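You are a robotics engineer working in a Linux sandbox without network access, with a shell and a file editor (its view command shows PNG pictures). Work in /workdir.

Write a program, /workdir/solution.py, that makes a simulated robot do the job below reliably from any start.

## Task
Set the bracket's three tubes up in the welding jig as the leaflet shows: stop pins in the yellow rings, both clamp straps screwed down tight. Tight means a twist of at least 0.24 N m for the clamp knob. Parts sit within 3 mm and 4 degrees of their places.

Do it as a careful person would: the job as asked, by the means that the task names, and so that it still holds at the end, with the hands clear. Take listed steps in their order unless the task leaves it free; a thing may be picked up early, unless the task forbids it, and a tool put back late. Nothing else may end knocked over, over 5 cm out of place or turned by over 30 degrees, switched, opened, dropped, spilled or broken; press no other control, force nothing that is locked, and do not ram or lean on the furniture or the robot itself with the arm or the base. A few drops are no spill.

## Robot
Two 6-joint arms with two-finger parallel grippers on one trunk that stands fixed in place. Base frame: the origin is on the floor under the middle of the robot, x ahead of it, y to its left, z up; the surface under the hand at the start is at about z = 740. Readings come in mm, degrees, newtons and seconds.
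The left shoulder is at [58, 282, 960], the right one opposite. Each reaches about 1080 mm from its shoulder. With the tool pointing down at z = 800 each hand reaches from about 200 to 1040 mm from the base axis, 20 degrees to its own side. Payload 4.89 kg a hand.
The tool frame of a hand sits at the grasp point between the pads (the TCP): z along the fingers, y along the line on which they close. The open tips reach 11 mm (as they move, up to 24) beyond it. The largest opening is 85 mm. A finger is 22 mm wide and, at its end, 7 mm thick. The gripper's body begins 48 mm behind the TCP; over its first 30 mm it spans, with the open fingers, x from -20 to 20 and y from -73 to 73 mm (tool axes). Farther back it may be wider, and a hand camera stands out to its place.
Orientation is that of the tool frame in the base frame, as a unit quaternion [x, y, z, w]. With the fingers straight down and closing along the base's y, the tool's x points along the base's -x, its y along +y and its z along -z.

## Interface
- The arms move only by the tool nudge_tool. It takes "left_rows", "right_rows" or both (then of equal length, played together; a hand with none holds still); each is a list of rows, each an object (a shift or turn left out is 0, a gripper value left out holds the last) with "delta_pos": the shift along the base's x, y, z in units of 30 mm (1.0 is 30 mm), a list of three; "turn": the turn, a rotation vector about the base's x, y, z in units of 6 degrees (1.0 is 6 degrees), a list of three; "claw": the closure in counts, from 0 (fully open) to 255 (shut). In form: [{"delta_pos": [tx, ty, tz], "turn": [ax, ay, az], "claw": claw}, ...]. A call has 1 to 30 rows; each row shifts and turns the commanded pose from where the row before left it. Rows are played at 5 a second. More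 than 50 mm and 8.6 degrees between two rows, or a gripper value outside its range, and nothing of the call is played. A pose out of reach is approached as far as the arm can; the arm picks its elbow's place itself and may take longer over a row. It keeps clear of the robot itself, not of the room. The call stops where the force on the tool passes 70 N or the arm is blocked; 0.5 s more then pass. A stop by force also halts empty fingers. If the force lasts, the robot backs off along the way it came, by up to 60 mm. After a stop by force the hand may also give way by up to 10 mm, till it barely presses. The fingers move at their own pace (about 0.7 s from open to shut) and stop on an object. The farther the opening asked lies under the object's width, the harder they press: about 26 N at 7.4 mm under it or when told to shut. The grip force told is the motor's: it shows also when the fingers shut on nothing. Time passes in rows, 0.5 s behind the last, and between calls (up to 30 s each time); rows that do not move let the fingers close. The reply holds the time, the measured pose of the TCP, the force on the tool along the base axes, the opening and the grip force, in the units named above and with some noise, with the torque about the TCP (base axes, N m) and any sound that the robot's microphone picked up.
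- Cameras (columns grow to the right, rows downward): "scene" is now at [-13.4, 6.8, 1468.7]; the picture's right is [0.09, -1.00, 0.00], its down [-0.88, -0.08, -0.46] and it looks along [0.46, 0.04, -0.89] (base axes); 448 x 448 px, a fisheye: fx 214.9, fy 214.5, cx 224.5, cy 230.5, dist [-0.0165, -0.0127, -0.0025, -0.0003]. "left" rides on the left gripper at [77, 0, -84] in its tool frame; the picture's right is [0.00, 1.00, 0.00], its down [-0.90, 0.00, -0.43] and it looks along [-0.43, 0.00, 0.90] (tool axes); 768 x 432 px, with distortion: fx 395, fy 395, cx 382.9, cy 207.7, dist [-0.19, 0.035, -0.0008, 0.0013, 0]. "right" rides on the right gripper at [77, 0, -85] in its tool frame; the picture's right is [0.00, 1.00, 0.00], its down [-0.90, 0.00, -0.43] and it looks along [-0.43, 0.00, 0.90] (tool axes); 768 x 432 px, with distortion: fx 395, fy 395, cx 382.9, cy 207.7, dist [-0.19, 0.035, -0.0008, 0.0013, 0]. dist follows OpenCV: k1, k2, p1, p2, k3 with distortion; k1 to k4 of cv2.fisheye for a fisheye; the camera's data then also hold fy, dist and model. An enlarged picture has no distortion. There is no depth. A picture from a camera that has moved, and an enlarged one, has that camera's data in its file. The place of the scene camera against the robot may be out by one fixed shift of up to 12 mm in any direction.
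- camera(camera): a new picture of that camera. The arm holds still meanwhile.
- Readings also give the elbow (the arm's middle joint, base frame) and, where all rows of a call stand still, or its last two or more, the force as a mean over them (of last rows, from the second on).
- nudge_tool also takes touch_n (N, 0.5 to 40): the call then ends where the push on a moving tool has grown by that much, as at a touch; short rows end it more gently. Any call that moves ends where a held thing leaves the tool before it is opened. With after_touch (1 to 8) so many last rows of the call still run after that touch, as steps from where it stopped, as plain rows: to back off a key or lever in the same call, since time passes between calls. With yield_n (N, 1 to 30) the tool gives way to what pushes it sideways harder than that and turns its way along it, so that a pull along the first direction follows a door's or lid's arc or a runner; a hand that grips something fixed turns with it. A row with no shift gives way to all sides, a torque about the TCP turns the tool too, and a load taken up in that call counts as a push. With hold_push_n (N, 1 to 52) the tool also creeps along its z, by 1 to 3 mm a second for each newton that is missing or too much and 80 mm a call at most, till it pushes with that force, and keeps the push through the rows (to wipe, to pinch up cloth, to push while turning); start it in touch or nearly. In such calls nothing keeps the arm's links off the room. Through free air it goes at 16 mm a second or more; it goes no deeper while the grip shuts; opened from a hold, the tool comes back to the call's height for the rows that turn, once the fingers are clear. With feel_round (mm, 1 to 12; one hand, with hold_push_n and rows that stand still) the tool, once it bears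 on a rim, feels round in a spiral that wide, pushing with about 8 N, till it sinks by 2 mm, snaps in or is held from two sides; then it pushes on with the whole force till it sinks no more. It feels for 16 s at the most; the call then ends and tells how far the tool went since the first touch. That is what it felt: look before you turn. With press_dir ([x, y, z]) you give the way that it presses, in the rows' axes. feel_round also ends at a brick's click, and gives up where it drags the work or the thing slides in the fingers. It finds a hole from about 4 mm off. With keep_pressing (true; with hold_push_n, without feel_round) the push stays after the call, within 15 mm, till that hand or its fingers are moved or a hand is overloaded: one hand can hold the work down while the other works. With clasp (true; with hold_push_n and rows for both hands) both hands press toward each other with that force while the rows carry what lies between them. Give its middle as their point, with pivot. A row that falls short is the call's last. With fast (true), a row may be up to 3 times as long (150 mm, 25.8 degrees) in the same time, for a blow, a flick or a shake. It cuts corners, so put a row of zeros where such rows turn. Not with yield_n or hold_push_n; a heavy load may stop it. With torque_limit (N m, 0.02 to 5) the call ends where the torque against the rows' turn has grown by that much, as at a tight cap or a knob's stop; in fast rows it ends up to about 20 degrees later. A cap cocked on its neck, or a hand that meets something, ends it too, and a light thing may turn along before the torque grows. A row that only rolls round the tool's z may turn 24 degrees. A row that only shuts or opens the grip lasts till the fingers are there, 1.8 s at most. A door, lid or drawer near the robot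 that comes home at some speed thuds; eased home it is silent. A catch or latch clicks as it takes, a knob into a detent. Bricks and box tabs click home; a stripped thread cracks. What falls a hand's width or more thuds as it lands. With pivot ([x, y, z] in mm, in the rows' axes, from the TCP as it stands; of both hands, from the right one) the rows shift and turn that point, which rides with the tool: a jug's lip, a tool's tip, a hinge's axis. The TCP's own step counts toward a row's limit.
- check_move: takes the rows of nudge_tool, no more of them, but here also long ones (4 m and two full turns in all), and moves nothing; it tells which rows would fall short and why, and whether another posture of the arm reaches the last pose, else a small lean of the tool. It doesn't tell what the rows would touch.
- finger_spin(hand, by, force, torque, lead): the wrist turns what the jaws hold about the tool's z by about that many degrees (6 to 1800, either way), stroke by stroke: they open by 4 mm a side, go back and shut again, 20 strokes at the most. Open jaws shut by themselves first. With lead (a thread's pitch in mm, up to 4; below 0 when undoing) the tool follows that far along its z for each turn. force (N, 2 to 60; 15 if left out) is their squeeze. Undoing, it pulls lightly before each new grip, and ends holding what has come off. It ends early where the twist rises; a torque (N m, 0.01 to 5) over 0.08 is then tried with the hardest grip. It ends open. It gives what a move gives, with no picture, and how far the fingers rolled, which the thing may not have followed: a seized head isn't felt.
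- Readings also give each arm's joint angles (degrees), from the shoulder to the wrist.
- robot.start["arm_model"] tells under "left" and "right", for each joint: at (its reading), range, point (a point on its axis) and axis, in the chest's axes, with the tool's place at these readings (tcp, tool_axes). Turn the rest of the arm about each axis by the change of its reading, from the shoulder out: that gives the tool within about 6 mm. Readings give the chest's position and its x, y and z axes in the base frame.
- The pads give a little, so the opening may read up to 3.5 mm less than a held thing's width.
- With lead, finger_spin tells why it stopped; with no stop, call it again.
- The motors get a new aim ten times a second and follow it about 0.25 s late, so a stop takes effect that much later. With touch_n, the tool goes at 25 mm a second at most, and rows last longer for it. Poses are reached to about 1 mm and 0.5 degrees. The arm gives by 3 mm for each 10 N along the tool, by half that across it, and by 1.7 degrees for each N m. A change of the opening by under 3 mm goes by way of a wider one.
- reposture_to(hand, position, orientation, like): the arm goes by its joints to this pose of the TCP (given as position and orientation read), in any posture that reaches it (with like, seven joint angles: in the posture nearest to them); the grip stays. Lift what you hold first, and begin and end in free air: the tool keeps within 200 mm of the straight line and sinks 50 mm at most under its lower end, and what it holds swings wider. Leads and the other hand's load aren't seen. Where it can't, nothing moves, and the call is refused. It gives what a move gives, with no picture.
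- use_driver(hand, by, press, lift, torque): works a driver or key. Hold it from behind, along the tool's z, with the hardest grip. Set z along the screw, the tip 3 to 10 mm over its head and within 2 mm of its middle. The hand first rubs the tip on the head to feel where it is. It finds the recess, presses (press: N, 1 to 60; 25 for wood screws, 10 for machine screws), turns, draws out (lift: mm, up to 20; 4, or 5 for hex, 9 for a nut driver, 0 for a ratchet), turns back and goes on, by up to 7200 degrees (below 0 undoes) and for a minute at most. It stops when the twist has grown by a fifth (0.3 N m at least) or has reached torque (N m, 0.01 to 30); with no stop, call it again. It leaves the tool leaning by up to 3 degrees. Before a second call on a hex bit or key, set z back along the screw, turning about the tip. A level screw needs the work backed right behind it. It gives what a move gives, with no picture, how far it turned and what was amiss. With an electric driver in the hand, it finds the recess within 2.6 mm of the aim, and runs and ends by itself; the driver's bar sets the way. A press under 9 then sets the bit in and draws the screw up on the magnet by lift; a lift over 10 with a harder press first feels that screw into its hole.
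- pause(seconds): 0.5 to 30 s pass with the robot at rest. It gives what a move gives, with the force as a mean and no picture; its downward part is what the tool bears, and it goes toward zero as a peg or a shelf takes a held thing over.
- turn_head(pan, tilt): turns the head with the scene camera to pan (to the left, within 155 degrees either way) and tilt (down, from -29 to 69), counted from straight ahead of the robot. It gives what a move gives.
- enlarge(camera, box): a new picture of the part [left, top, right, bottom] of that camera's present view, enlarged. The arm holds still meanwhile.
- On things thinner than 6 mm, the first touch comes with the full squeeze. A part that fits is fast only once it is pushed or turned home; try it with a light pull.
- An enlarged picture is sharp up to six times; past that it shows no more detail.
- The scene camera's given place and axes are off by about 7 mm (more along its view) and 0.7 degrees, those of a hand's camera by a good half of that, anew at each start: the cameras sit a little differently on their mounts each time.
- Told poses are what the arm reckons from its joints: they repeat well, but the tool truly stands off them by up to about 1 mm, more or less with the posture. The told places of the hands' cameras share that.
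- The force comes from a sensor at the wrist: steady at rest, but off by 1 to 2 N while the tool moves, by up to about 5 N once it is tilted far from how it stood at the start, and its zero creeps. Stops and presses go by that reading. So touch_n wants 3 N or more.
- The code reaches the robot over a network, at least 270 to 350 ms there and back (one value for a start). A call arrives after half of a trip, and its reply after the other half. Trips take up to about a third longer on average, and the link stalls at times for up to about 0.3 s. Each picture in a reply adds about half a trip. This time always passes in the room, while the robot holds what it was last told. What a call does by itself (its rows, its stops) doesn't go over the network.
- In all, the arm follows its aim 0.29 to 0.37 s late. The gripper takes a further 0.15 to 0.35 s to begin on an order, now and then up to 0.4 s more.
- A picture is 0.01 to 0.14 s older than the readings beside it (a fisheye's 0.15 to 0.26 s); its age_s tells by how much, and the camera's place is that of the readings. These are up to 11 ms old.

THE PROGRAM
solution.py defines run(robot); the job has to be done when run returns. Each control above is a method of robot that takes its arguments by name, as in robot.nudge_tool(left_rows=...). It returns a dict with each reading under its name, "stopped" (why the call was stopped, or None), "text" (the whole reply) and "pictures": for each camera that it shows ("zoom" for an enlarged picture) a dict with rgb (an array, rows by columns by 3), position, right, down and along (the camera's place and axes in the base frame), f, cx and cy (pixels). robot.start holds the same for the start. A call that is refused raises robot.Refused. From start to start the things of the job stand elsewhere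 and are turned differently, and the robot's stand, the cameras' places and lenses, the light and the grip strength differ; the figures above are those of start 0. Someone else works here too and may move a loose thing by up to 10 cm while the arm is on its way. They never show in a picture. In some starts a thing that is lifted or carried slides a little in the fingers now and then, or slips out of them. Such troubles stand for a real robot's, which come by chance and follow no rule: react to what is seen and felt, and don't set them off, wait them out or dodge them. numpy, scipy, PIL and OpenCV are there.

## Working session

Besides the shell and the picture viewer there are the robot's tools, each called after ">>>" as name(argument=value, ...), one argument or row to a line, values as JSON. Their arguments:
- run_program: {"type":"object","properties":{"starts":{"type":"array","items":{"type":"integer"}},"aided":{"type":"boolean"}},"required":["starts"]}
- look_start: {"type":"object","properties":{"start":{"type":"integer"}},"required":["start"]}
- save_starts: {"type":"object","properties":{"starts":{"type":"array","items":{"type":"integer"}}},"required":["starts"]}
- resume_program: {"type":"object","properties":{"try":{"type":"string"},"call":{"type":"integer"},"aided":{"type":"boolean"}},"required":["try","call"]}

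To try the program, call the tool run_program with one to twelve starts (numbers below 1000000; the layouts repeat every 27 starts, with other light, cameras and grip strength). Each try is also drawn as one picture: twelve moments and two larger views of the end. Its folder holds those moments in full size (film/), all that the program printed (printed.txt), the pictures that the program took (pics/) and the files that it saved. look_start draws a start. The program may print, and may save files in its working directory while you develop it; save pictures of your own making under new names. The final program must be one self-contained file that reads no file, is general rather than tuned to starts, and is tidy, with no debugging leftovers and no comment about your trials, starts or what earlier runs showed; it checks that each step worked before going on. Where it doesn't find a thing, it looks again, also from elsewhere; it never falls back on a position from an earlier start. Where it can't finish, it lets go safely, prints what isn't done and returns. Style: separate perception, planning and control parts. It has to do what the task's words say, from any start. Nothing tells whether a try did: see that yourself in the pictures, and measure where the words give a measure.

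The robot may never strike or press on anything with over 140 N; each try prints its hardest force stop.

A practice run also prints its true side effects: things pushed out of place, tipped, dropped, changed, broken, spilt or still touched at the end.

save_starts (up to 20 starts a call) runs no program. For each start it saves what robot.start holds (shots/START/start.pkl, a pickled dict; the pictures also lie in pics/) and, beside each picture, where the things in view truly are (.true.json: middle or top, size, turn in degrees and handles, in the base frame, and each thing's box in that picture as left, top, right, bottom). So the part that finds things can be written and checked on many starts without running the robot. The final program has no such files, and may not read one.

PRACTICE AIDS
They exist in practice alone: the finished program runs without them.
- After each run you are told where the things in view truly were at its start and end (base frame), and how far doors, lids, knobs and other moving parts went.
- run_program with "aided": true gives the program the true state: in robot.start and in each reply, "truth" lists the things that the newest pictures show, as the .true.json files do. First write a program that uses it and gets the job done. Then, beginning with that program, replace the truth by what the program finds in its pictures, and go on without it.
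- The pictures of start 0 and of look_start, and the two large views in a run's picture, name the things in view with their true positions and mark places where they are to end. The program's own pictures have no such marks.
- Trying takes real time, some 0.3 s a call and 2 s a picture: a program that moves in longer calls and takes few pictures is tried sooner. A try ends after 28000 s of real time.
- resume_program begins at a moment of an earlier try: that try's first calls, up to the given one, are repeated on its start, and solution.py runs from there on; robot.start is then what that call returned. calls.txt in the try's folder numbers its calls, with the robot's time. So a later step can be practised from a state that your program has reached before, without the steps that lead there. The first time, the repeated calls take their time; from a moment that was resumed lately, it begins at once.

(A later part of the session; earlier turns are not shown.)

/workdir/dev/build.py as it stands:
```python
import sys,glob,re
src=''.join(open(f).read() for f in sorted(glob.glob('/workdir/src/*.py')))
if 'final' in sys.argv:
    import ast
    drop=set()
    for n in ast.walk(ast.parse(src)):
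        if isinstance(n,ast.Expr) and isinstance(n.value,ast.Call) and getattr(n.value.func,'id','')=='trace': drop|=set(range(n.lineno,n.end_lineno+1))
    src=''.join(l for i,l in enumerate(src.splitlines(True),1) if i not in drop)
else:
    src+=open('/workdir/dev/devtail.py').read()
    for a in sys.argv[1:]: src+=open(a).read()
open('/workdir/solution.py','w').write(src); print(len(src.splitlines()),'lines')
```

View /workdir/dev/t1.png

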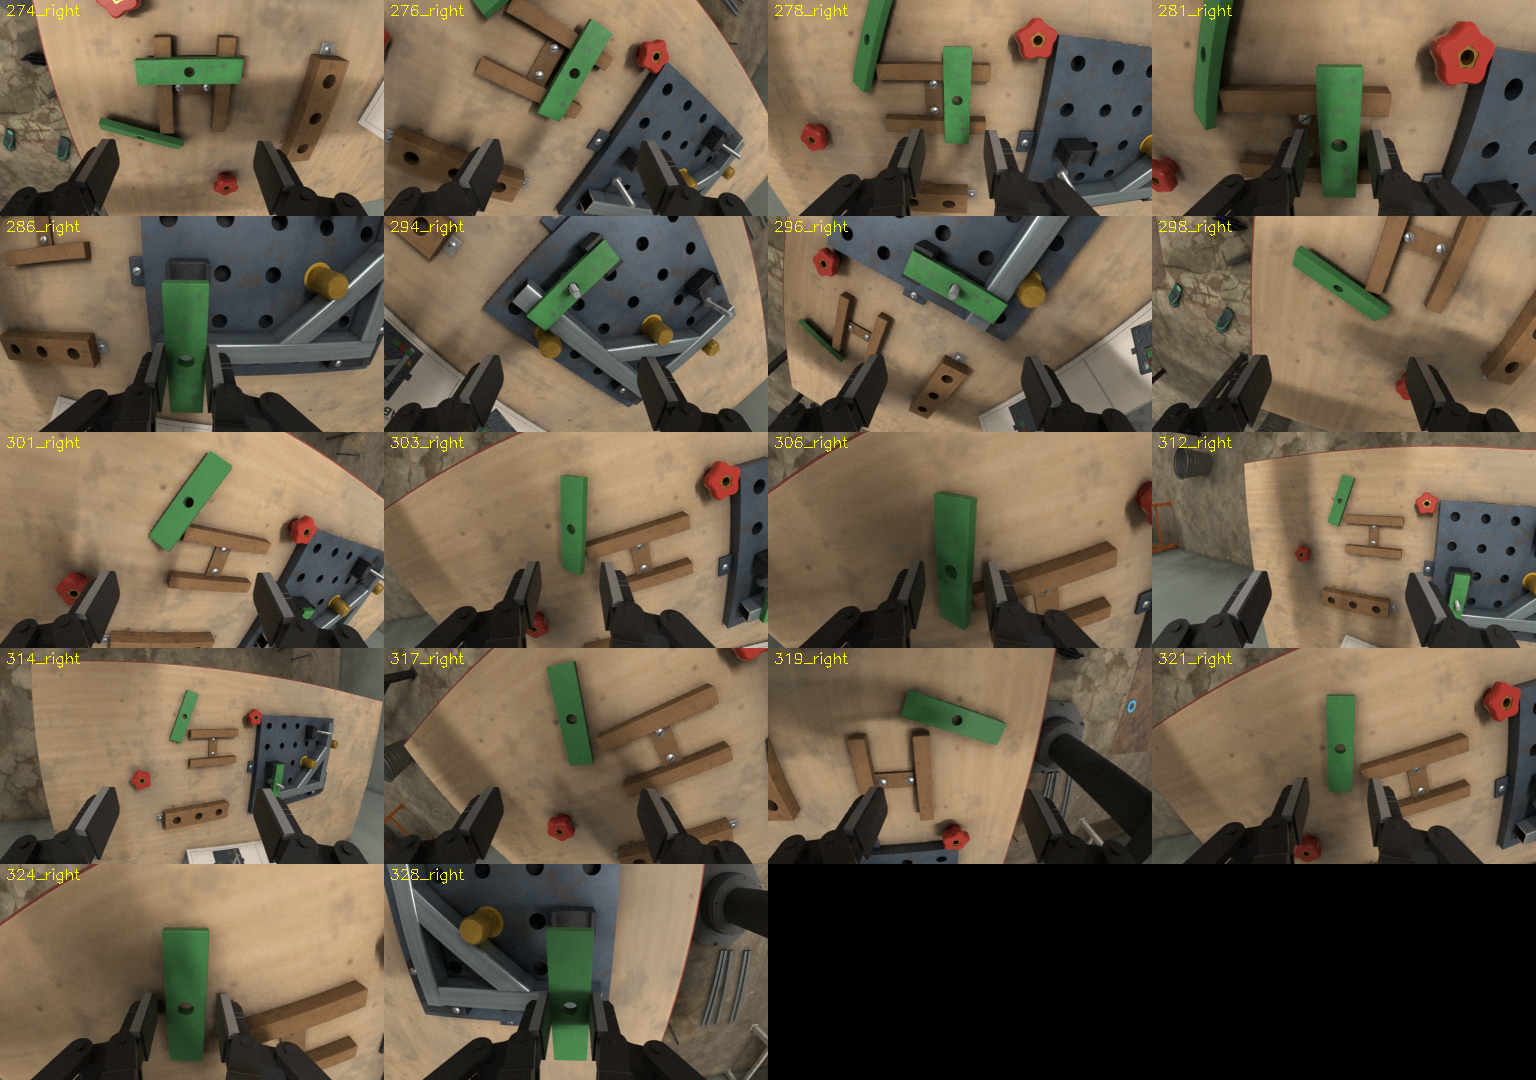

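View /workdir/dev/t2.png

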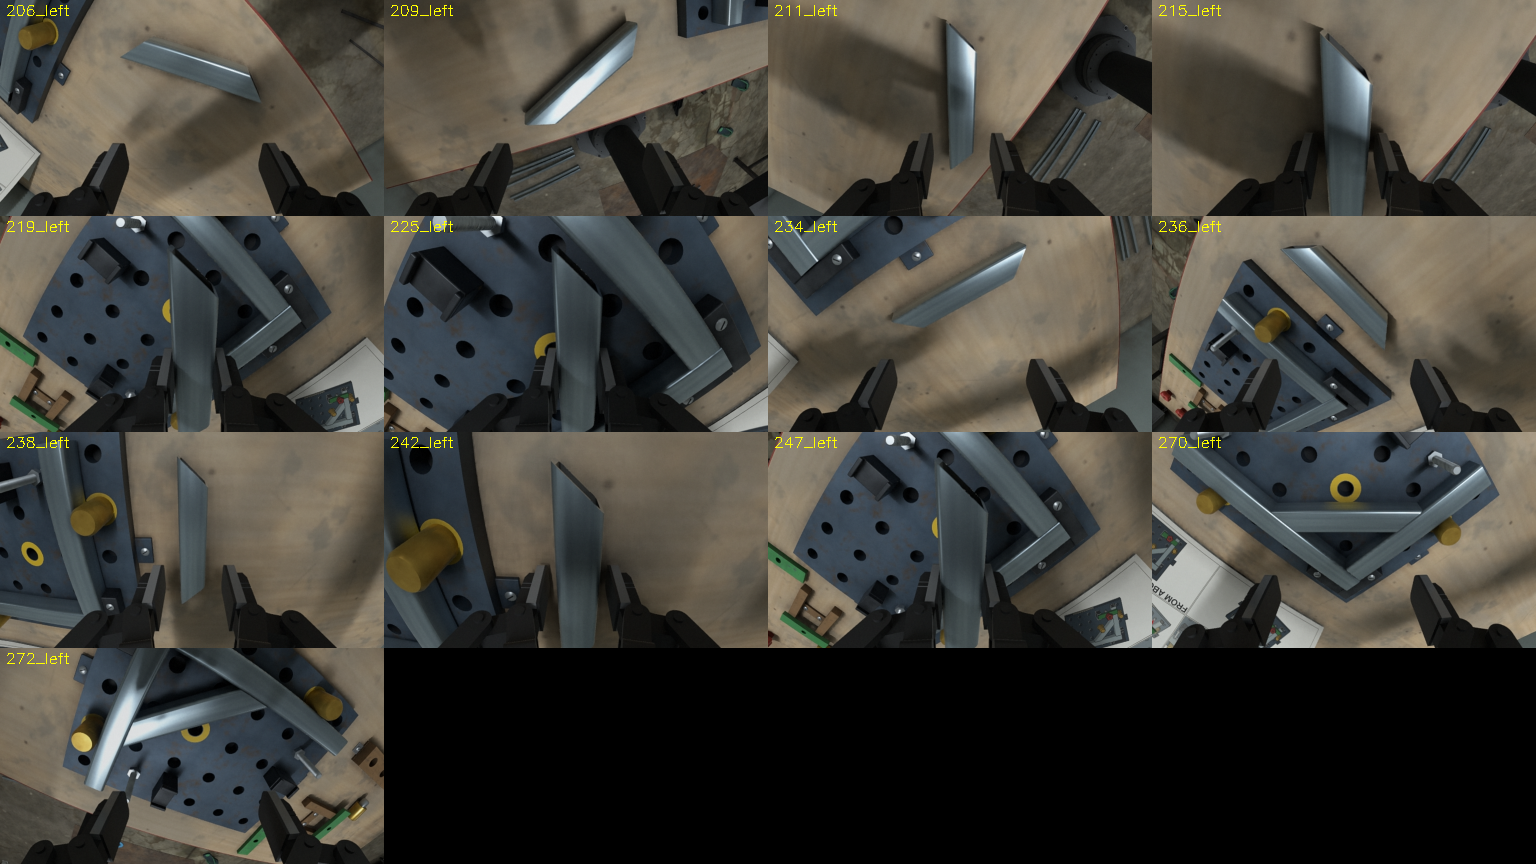

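```bash
cd /workdir && python dev/build.py final && python dev/lint.py; sed -n 1,560p solution.py
```

```text
2124 lines
undefined set()
blank runs []
"""Sets a bracket's three tubes up in the welding jig, in the order of the jig's leaflet.

Parts of this file: geometry and models, perception, planning, control, and the job itself.
Lengths are in mm and angles in degrees; a pose is a 4 x 4 matrix in the robot's base frame.
"""
from dataclasses import dataclass
from functools import cached_property, lru_cache, partial
from itertools import cycle, islice, product

import cv2
import numpy as np
from scipy.ndimage import map_coordinates
from scipy.optimize import least_squares
from scipy.spatial import ConvexHull
from scipy.spatial.transform import Rotation

# ======================================================================================
# Geometry
# ======================================================================================

UP = np.array([0.0, 0.0, 1.0])


def frame(position=(0, 0, 0), axes=None):
    pose = np.eye(4)
    pose[:3, 3] = position
    if axes is not None:
        pose[:3, :3] = axes
    return pose


def shift(x, y, z):
    return frame((x, y, z))


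def turn(axis, degrees):
    """A turn about the "x", "y" or "z" axis."""
    i, j = {"x": (1, 2), "y": (2, 0), "z": (0, 1)}[axis]
    cos, sin = np.cos(np.radians(degrees)), np.sin(np.radians(degrees))
    pose = np.eye(4)
    pose[i, i], pose[i, j], pose[j, i], pose[j, j] = cos, -sin, sin, cos
    return pose


def displacement(six):
    """The pose given by a shift and a rotation vector."""
    return frame(six[:3], cv2.Rodrigues(np.radians(np.asarray(six[3:6], float)))[0])


def inverse(pose):
    return frame(-pose[:3, :3].T @ pose[:3, 3], pose[:3, :3].T)


def apply(pose, points):
    return np.asarray(points, float) @ pose[:3, :3].T + pose[:3, 3]


def moved(pose, by):
    return frame(by) @ pose


def difference(start, end):
    """The shift and the rotation vector, in base axes, that lead from one pose to another."""
    rotation = Rotation.from_matrix(end[:3, :3] @ start[:3, :3].T)
    return end[:3, 3] - start[:3, 3], rotation.as_rotvec(degrees=True)


def between(start, end, share):
    offset, rotation = difference(start, end)
    return frame(start[:3, 3] + share * offset, displacement([0, 0, 0, *(share * rotation)])[:3, :3] @ start[:3, :3])


def norm(vector):
    return float(np.linalg.norm(vector))


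def wrapped(degrees, period=360.0):
    return (degrees + period / 2) % period - period / 2


def heading(vector):
    return float(np.degrees(np.arctan2(vector[1], vector[0])))


def angle_between(a, b):
    return float(np.degrees(np.arccos(np.clip(np.dot(a, b) / (norm(a) * norm(b)), -1, 1))))


def circle(radius, z, count=24):
    angles = np.linspace(0, 2 * np.pi, count, endpoint=False)
    return np.column_stack([radius * np.cos(angles), radius * np.sin(angles), np.full(count, float(z))])


def corners(xs, ys, zs):
    return np.array(list(product(xs, ys, zs)), float)


FINGERS_DOWN = turn("y", 180)


class Kinematics:
    """A six-joint arm with an offset wrist, measured from the robot's own arm model.

    A posture is (azimuth of the arm's plane, the tool's distance along that plane, its height,
    the wrist's pitch, side tilt and roll).
    """

    def __init__(self, model, chest):
        points, axes = np.array(model["point"]), np.array(model["axis"])
        normal = axes[1]

        def in_plane(vector):
            return norm(vector - normal * (vector @ normal))

        self.shoulder = points[0] + chest
        self.upper_arm, self.forearm = in_plane(points[3] - points[1]), in_plane(points[4] - points[3])
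        self.side_offset = (points[5] - points[0]) @ normal
        self.wrist_link = abs((points[6] - points[5]) @ axes[5])
        self.hand_length = abs((points[5] - np.array(model["tcp"])) @ axes[6])
        self.bend_limit, self.roll_limit = model["range"][4][1], min(np.abs(model["range"][6]))
        self.lowest_wrist = 0.0

    def postures(self, poses):
        poses = np.asarray(poses)
        tool = poses[..., :3, 3] - self.shoulder
        wrist = tool - self.hand_length * poses[..., :3, 2]
        radius = np.maximum(np.hypot(wrist[..., 0], wrist[..., 1]), abs(self.side_offset))
        azimuth = np.arctan2(wrist[..., 1], wrist[..., 0]) - np.arcsin(self.side_offset / radius)
        cos, sin = np.cos(azimuth)[..., None], np.sin(azimuth)[..., None]
        axes = poses[..., :3, :3] @ FINGERS_DOWN[:3, :3]
        along = cos * axes[..., 0, :] + sin * axes[..., 1, :]
        across = cos * axes[..., 1, :] - sin * axes[..., 0, :]
        return np.stack([np.degrees(azimuth),
                         tool[..., 0] * cos[..., 0] + tool[..., 1] * sin[..., 0],
                         poses[..., 2, 3],
                         np.degrees(np.arctan2(along[..., 2], axes[..., 2, 2])),
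                         np.degrees(np.arcsin(np.clip(-across[..., 2], -1, 1))),
                         np.degrees(np.arctan2(across[..., 0], across[..., 1]))], -1)

    def pose(self, posture):
        azimuth, distance, height, pitch, tilt, roll = posture
        wrist = turn("y", pitch) @ turn("x", tilt) @ turn("z", roll) @ FINGERS_DOWN
        place = shift(distance, self.side_offset + self.hand_length * wrist[1, 2], height - self.shoulder[2])
        return frame(self.shoulder) @ turn("z", azimuth) @ place @ wrist

    def wrist(self, postures):
        """How far out from the shoulder, and how far above it, the forearm ends in each posture."""
        postures = np.asarray(postures)
        pitch, tilt = np.radians(postures[..., 3]), np.radians(postures[..., 4])
        hand = self.hand_length * np.cos(tilt)
        out = postures[..., 1] + hand * np.sin(pitch) - self.wrist_link * np.cos(pitch)
        up = postures[..., 2] - self.shoulder[2] + hand * np.cos(pitch) + self.wrist_link * np.sin(pitch)
        return out, up

    def spare_reach(self, postures):
        """How much farther out the tool could be in each posture."""
        out, up = self.wrist(postures)
        return np.sqrt(np.maximum((self.upper_arm + self.forearm) ** 2 - up ** 2, 0)) - out

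    def wrist_bend(self, postures):
        """The angle of the joint at the forearm's end."""
        out, up = self.wrist(postures)
        distance = np.hypot(out, up)
        cosine = (self.forearm ** 2 + distance ** 2 - self.upper_arm ** 2) / (2 * self.forearm * distance)
        return np.degrees(np.arctan2(out, up) + np.arccos(np.clip(cosine, -1, 1))) - postures[..., 3]

    def reaches(self, poses, spare=4.0, spare_roll=4.0):
        postures = self.postures(poses)
        return ((self.spare_reach(postures) >= spare) & (postures[..., 1] > 380)
                & (self.wrist_bend(postures) < self.bend_limit - 6) & (np.abs(postures[..., 4]) < 65)
                & (np.abs(postures[..., 5]) <= self.roll_limit - spare_roll)
                & (self.shoulder[2] + self.wrist(postures)[1] >= self.lowest_wrist))


# ======================================================================================
# Models: the parts, the jig and its bench, and the hand
# ======================================================================================


class Solid:
    """A convex body, as its corner points and the planes of its faces."""

    def __init__(self, points, planes=None):
        self.points = np.asarray(points, float)
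        self.planes = np.unique(ConvexHull(self.points).equations.round(4), axis=0) if planes is None else planes
        self.low, self.high = self.points.min(0), self.points.max(0)

    def at(self, pose):
        normals = self.planes[:, :3] @ pose[:3, :3].T
        return Solid(apply(pose, self.points), np.column_stack([normals, self.planes[:, 3] - normals @ pose[:3, 3]]))

    def distance(self, points):
        return (points @ self.planes[:, :3].T + self.planes[:, 3]).max(-1)

    def hides(self, eye, points, grown=0.0):
        """Whether the body lies between the eye and each point."""
        height = self.planes[:, :3] @ eye + self.planes[:, 3] - grown
        slope = (points - eye) @ self.planes[:, :3].T
        crossing = -height / np.where(np.abs(slope) < 1e-9, 1e-9, slope)
        enters = np.where(slope <= -1e-9, crossing, 0).max(-1)
        leaves = np.where(slope > -1e-9, crossing, 1).min(-1)
        return np.maximum(enters, 0) < np.minimum(leaves, 1)

    @cached_property
    def creases(self):
        """Points along the edges, each with the edge's direction, its share of the length, and both faces' normals."""
        hull = ConvexHull(self.points)
        normals = hull.equations[:, :3]
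        rows = []
        for face, neighbours in enumerate(hull.neighbors):
            for corner, other in enumerate(neighbours):
                if other > face and normals[face] @ normals[other] < 0.9999:
                    a, b = self.points[np.delete(hull.simplices[face], corner)]
                    count = int(np.clip(norm(b - a) // 2, 1, 40))
                    rows += [(a + (b - a) * (i + 0.5) / count, (b - a) / count, normals[face], normals[other])
                             for i in range(count)]
        return np.array(rows).transpose(1, 0, 2)

    def skin(self, spacing):
        """Points spread over the body's surface."""
        hull = ConvexHull(self.points)
        points = [self.points]
        for a, b, c in self.points[hull.simplices]:
            count = int(2 * max(norm(b - a), norm(c - a), norm(c - b)) / spacing) + 1
            u, v = (np.indices((count + 1, count + 1)) / count).reshape(2, -1, 1)
            points.append((a + u * (b - a) + v * (c - a))[(u + v)[:, 0] <= 1 + 1e-9])
        points = np.vstack(points)
        return points[np.unique(np.round(points / spacing), axis=0, return_index=True)[1]]


def nearby(solids, points, within):
    """The solids whose bounding boxes come that close to the bounding box of the points."""
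    low, high = points.min(0) - within, points.max(0) + within
    return [solid for solid in solids if (solid.high > low).all() and (solid.low < high).all()]


def box(xs, ys, zs):
    return Solid(corners(xs, ys, zs))


def turned_body(*profile, count=24):
    """A body of revolution from (radius, z) pairs."""
    return Solid(np.vstack([circle(radius, z, count) for radius, z in profile]))


def tube(length, mitre=0.0):
    """Square tube along x with rounded edges; a mitre shortens its +y face at both ends."""
    quarter = circle(2.5, 0, 12)[:4, :2] + 10.0
    section = np.vstack([quarter * signs for signs in product((1, -1), repeat=2)])
    return Solid([(end * (length / 2 - mitre * (y + 12.5)), y, z) for end in (1, -1) for y, z in section])


def tube_top(length, mitre=0.0):
    """The top face alone: a tube's sides mirror whatever it lies on."""
    section = list(product((-12, 12), (11.5, 12.3)))
    return Solid([(end * (length / 2 - mitre * (y + 12.5)), y, z) for end in (1, -1) for y, z in section])


def brace_side(length, side):
    """The face that is uppermost when the brace lies on its side."""
    return box((-length / 2, length / 2), (11.5 * side, 12.3 * side), (-12, 12))


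def knob_outline():
    def rim(angle, inset, z):
        radius = 17.0 + 1.8 * np.cos(np.radians(5 * angle)) - inset
        return radius * np.cos(np.radians(angle)), radius * np.sin(np.radians(angle)), z

    profile = ((1.5, -2), (0, 0), (0, 10), (1.8, 12))
    lobe = Solid([rim(angle, inset, z) for angle in range(-24, 25, 8) for inset, z in profile])
    hub = turned_body((11, -12), (11, 0), count=16)
    return [lobe.at(turn("z", 72 * i)) for i in range(5)] + [turned_body((15.3, -1), (15.3, 11), count=15), hub]


@dataclass(eq=False)
class Kind:
    """A sort of part. Its frame has x along a bar, and z along the axis of a round part."""
    name: str
    count: int
    colour: str
    outline: list
    body: list
    width: float
    twins: list
    round: bool = False

    def outline_in(self, pose):
        return [BRACE_SIDES[int(pose[2, 1] > 0)]] if self is BRACE and abs(pose[2, 1]) > 0.7 else self.outline

    @cached_property
    def points(self):
        return np.vstack([solid.points for solid in self.body])

    @cached_property
    def skin(self):
        return np.vstack([solid.skin(5.0) for solid in self.body])


PIN_BODY = turned_body((12.5, -17.5), (12.5, 15.5), (10.5, 17.5))
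PIN_SHANK = turned_body((5.7, -31.5), (7.7, -29.5), (7.7, -17.5), count=12)
STRAP_BAR = box((-50, 50), (-12.5, 12.5), (-4, 4))
KNOB_BODY = turned_body((11, -12), (18, -1), (18, 12))
BRACE_SIDES = [brace_side(149, -1), brace_side(101, 1)]
FOUR_FACES = [turn("x", roll) for roll in (0, 90, 180, 270)]

PIN = Kind("stop pin", 3, "gold", [PIN_BODY], [PIN_BODY, PIN_SHANK], 25, [np.eye(4)], round=True)
KNOB = Kind("clamp knob", 2, "red", knob_outline(), [KNOB_BODY], 35, [np.eye(4)], round=True)
STRAP = Kind("clamp strap", 2, "green", [STRAP_BAR], [STRAP_BAR], 25, FOUR_FACES[::2])
LONG = Kind("long tube", 1, "steel", [tube_top(250)], [tube(250)], 25, FOUR_FACES)
SHORT = Kind("short tube", 1, "steel", [tube_top(175)], [tube(175)], 25, FOUR_FACES)
BRACE = Kind("brace", 1, "steel", [tube_top(149, 1.0)], [tube(149, 1.0)], 25, [np.eye(4), turn("y", 180)])
KINDS = [PIN, KNOB, STRAP, LONG, SHORT, BRACE]


@dataclass(eq=False)
class Part:
    kind: Kind
    pose: np.ndarray
    placed: bool = False
    in_the_way: bool = False

    @property
    def centre(self):
        return self.pose[:3, 3]

    def solids(self):
        return [solid.at(self.pose) for solid in self.kind.body]

    def gap_to(self, other):
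        return min(solid.distance(apply(self.pose, self.kind.skin)).min() for solid in other.solids())


# The jig's frame lies in the middle of its top face, with x away from the robot.
RINGS = np.array([[100.0, -75, 0], [-50, 125, 0], [0, 25, 0]])
COVERED = [(-100, 25), (-100, 75), (0, -125), (50, -125), (50, 125), (100, 125), (100, 75)]
HOLES = np.array([(x, y, 0.0) for x in range(-100, 101, 50) for y in range(-125, 126, 50) if (x, y) not in COVERED])
HOLE_RADIUS, RING_RADIUS = 7.9, 16.5
CLAMPS = [shift(37.5, -106.6, 0), shift(-85, 62.5, 0) @ turn("z", 90)]
STUD_TOP, BENCH_LEVEL, RAIL_LEVEL = 51.5, -16.0, -2.0

# A tube is lowered beside its place, and then slid against its stops in these two moves.
SLIDES = {LONG: np.array([(6, 0, 0), (0, 12, 0)]), SHORT: np.array([(0, 6, 0), (12, 0, 0)]),
          BRACE: np.array([(8, 0, 0), (0, 8, 0)])}

BENCH = box((-215, 485), (-600, 600), (-60, BENCH_LEVEL))
PLATE = box((-125, 125), (-150, 150), (BENCH_LEVEL, 0))
FENCE = [box((87.5, 103.5), (59, 128.5), (0, 18)), box((38, 103.5), (112.5, 128.5), (0, 18))]
STUDS = [solid.at(clamp) for clamp in CLAMPS
         for solid in (turned_body((4, 0), (4, STUD_TOP), count=8), turned_body((8, 0), (8, 6.5), count=8))]
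HEELS = [solid.at(clamp) for clamp in CLAMPS
         for solid in (box((-52, -32), (-18, 18), (0, 25)), box((-52, -32), (13.5, 18), (25, 30)),
                       box((-52, -32), (-18, -13.5), (25, 30)))]
TABS = [box((-15, 15), (-168, 168), (BENCH_LEVEL, -10))]
STRAP_REST = [box((-92, -77), (-320, -210), (BENCH_LEVEL, RAIL_LEVEL)),
              box((-32, -17), (-320, -210), (BENCH_LEVEL, RAIL_LEVEL)),
              box((-77, -32), (-275, -255), (BENCH_LEVEL, -9))]
PIN_RACK = [box((76, 113), (-375, -225), (BENCH_LEVEL, 6)), box((85, 105), (-388, -212), (BENCH_LEVEL, -10))]
FIXTURES = [PLATE, *FENCE, *STUDS, *HEELS, *TABS, *STRAP_REST, *PIN_RACK]
RING_MARKS = [turned_body((RING_RADIUS + 1, -0.2), (RING_RADIUS + 1, 0.2), count=12).at(frame(ring)) for ring in RINGS]

# The leaflet stands like a tent; its frame lies in the middle of its front foot.
LEAFLET = Solid([(x, y, z) for y in (-210, 210) for x, z in ((0, 0), (135, 265), (193, 0))])

CAMERA = frame((77, 0, -85), np.column_stack([(0, 1, 0), (-0.9018, 0, -0.4323), (-0.4323, 0, 0.9018)]))
WIDEST = 85.0


def finger_tip(opening):
    """How far the tips reach beyond the tool's origin."""
    return 11 + np.sqrt(57.5 ** 2 - (37 - (WIDEST - opening) / 2) ** 2) - 44


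@lru_cache(maxsize=None)
def fingers(opening):
    """The pads and links of both fingers, in the tool's frame."""
    tip, y = finger_tip(opening), opening / 2

    def prism(half_width, *profile):
        return [(x, y + out, tip - behind) for x in (-half_width, half_width) for out, behind in profile]

    pad = Solid(prism(11, (0, 0), (7.5, 0), (7.5, 7), (0, 38), (7.5, 38)))
    back = Solid(prism(8, (7.5, 7), (13, 14), (13, 38), (7.5, 38)))
    link = Solid(prism(14, (0, 38), (22, 37), (31, 44), (0, 55))
                 + [(x, side, z) for x in (-19, 19) for side, z in ((71, -72), (71, -95), (10, -95), (10, -50))])
    return [solid.at(turn("z", yaw)) for solid in (pad, back, link) for yaw in (0, 180)]


PALM = box((-20, 20), (-40, 40), (-100, -48))
HAND_BACK = [turned_body((42, -100), (42, -190), count=12), box((-55, -30), (-18, 18), (-120, -83)),
             box((30, 98), (-25, 25), (-115, -82)),
             turned_body((45, -185), (70, -215), (70, -275), (45, -305), count=12)]


@lru_cache(maxsize=None)
def hand_skin(opening):
    """Points on the hand in the tool's frame, and the room that each of them needs."""
    pieces = [(solid, 3.5, 0.0) for solid in fingers(opening)[:4]]
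    pieces += [(solid, 8.0, 3.0) for solid in (*fingers(opening)[4:], PALM)]
    pieces += [(solid, 18.0, 12.0) for solid in HAND_BACK]
    skins = [solid.skin(spacing) for solid, spacing, _ in pieces]
    return np.vstack(skins), np.concatenate([np.full(len(skin), piece[2]) for skin, piece in zip(skins, pieces)])


# ======================================================================================
# Perception: pictures, the jig, and where the cameras truly sit
# ======================================================================================


def ramp(values, zero_at, one_at):
    return np.clip((values - zero_at) / (one_at - zero_at), 0, 1)


class View:
    """A hand camera's picture, with the camera's place corrected by its mounting error."""

    def __init__(self, picture, mount, tool, opening, wood=None):
        self.rgb = picture["rgb"]
        u, _, vt = np.linalg.svd(np.column_stack([picture["right"], picture["down"], picture["along"]]))
        self.told = frame(picture["position"], u @ vt)
        self.pose = self.told @ mount
        self.focal = float(picture["f"])
        self.centre = np.array([picture["cx"], picture["cy"]], float) - 0.5
        self.distortion = np.array(picture.get("dist", np.zeros(5)), float)
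        self.size = np.array(self.rgb.shape[1::-1])
        self.tool, self.opening, self.wood = tool, opening, wood

    @property
    def eye(self):
        return self.pose[:3, 3]

    def project(self, points, pose=None):
        pose = self.pose if pose is None else pose
        local = (np.asarray(points, float) - pose[:3, 3]) @ pose[:3, :3]
        depth = np.maximum(local[..., 2], 1.0)
        x, y = local[..., 0] / depth, local[..., 1] / depth
        k1, k2, p1, p2, k3 = self.distortion
        r2 = np.minimum(x * x + y * y, 4.0)
        gain = 1 + r2 * (k1 + r2 * (k2 + r2 * k3))
        return self.centre + self.focal * np.stack([x * gain + 2 * p1 * x * y + p2 * (r2 + 2 * x * x),
                                                    y * gain + p1 * (r2 + 2 * y * y) + 2 * p2 * x * y], -1)

    def inside(self, pixels, border=1.0):
        return np.all((pixels >= border) & (pixels <= self.size - 1 - border), axis=-1)

    def rays(self, pixels):
        plain = (np.asarray(pixels, float).reshape(-1, 1, 2) - self.centre) / self.focal
        plain = cv2.undistortPointsIter(plain, np.eye(3), self.distortion, None, None, (3, 25, 1e-7)).reshape(-1, 2)
        rays = np.column_stack([plain, np.ones(len(plain))]) @ self.pose[:3, :3].T
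        return rays / np.linalg.norm(rays, axis=1, keepdims=True)

    def on_level(self, pixels, z):
        rays = self.rays(pixels)
        return self.eye + rays * ((z - self.eye[2]) / np.minimum(rays[:, 2], -1e-3))[:, None]

    def sample(self, image, pixels):
        """The image's values at the pixels; 0 outside it."""
        return map_coordinates(image, [pixels[..., 1], pixels[..., 0]], order=1, cval=0.0)

    def plan_view(self, image, origin, xs, ys):
        """The image as it lies on the x-y plane of the frame `origin`: rows along x, columns along y."""
        grid = np.stack([*np.meshgrid(xs, ys, indexing="ij"), np.zeros((len(xs), len(ys)))], -1)
        pixels = self.project(apply(origin, grid)).astype(np.float32)
        return cv2.remap(image, pixels[..., 0], pixels[..., 1], cv2.INTER_LINEAR)

    @cached_property
    def hand(self):
        return [solid.at(self.tool) for solid in (*fingers(round(self.opening)), PALM)]

    @cached_property
    def channels(self):
        return cv2.split(self.rgb.astype(np.float32))

    @cached_property
    def log_colour(self):
        return np.log(cv2.GaussianBlur(self.rgb.astype(np.float32), (0, 0), 0.8) + 4)

    @cached_property
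    def likeness(self):
        """How much each pixel looks like each material, from 0 to 1, judged against the bench's wood."""
        red, green, blue = np.moveaxis(self.log_colour - self.wood.astype(np.float32), -1, 0)
        cold, vivid = (blue - red) / 0.56, 2 * green - red - blue
        warm = red - green + 0.4 * vivid > 0
        neutral = ramp(np.abs(vivid), 0.3, 0.2)
        unpainted = np.maximum(ramp(cv2.GaussianBlur(vivid, (0, 0), 1.3), -0.04, 0), ramp(green, -0.2, 0.1))
        steel = ramp(cold, 0.4, 0.64) * ramp(cold, 0.95, 0.8) * ramp(green, -1.3, -0.8) * neutral * unpainted
        glare = ramp(self.rgb.min(2).astype(np.float32), 230, 245)
        return {"gold": ramp(vivid, 0.1, 0.44) * warm,
                "green": ramp(vivid, 0.2, 0.8) * ~warm,
                "red": ramp(-vivid, 0.15, 0.6),
                "steel": np.maximum(steel, glare),
                "grey": ramp(cold, 0.15, 0.35) * ramp(cold, 0.95, 0.8) * neutral}

    def brightness(self):
        return np.log(cv2.GaussianBlur(self.rgb.astype(np.float32).mean(2), (0, 0), 0.7) + 15)


def hole_evidence(view, origin, xs, ys):
    """A plan view that is high on dark spots the size of the jig's holes."""
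    step = xs[1] - xs[0]
    plan = view.plan_view(view.brightness(), origin, xs, ys)
    spots = cv2.GaussianBlur(plan, (0, 0), 11 / step) - cv2.GaussianBlur(plan, (0, 0), 3.5 / step)
    valid = cv2.erode((plan > 2).astype(np.uint8), np.ones((int(24 / step),) * 2, np.uint8))
    return cv2.GaussianBlur(np.clip(spots, -0.1, 0.3) * valid, (0, 0), 4 / step)


def match_holes(view, origin, reach, yaws):
    """The jig's pose near `origin` (within `reach` in x and y) that best explains the dark spots."""
    step, half = 2.0, 100
    xs, ys = (np.arange(-r - half * step, r + half * step + 1, step) for r in reach)
    evidence = hole_evidence(view, origin, xs, ys)
    rgb = view.rgb.astype(np.float32) + 15
    yellow = view.plan_view(np.clip(np.log(rgb[..., 1] / rgb[..., 2]) - 0.6, 0, 0.3), origin, xs, ys)
    yellow = cv2.GaussianBlur(yellow, (0, 0), 14 / step)
    rows, columns = len(xs) - 2 * half, len(ys) - 2 * half
    best = (-np.inf, None)
    for yaw in yaws:
        score = np.zeros((rows, columns), np.float32)
        for image, places, weight in ((evidence, HOLES, 1.0), (yellow, RINGS, 4.0)):
            for i, j, _ in np.round(apply(turn("z", yaw), places) / step).astype(int) + half:
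                score += weight * image[i:i + rows, j:j + columns]
        i, j = np.unravel_index(score.argmax(), score.shape)
        if score[i, j] > best[0]:
            best = (score[i, j], origin @ shift(xs[i + half], ys[j + half], 0) @ turn("z", yaw))
    return best[1]


def measure_holes(view, jig, slack=4.0):
    """The jig's holes that show clearly, as their places in the jig and their pixels."""
    image = view.brightness()
    angles = np.linspace(0, 2 * np.pi, 40, endpoint=False)
    spokes = np.column_stack([np.cos(angles), np.sin(angles), np.zeros(40)])
    design = spokes + UP
    places, pixels = [], []
    for hole in HOLES:
        ringed = any(np.array_equal(hole, ring) for ring in RINGS)
        radius, sign = (RING_RADIUS, -1) if ringed else (HOLE_RADIUS, 1)
        centre = hole.copy()
        for span in (slack, 2.0, 1.5):
            radii = np.arange(radius - span - 0.5, radius + span + 0.5, 0.1)
            at = view.project(apply(jig, centre + spokes[:, None] * radii[:, None]))
            if not view.inside(at).all():
                break
            profile = view.sample(image, at)
            rise = sign * (profile[:, 10:] - profile[:, :-10])
            found = radii[rise.argmax(1) + 5]
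            weights = np.ones(40)
            for _ in range(8):
                fit = np.linalg.lstsq(design * weights[:, None], found * weights, rcond=None)[0]
                errors = found - design @ fit
                weights = 1 / np.hypot(1, errors / 0.25)
            centre[:2] += fit[:2]
        else:
            blur = max(0.9, 1.5 * norm(apply(jig, hole) - view.eye) / view.focal)
            if (np.abs(errors) < 0.55).mean() > 0.8 and abs(fit[2] - radius) < blur and np.median(rise.max(1)) > 0.04:
                places.append(hole)
                pixels.append(view.project(apply(jig, centre)))
    return np.array(places).reshape(-1, 3), np.array(pixels).reshape(-1, 2)


@dataclass
```

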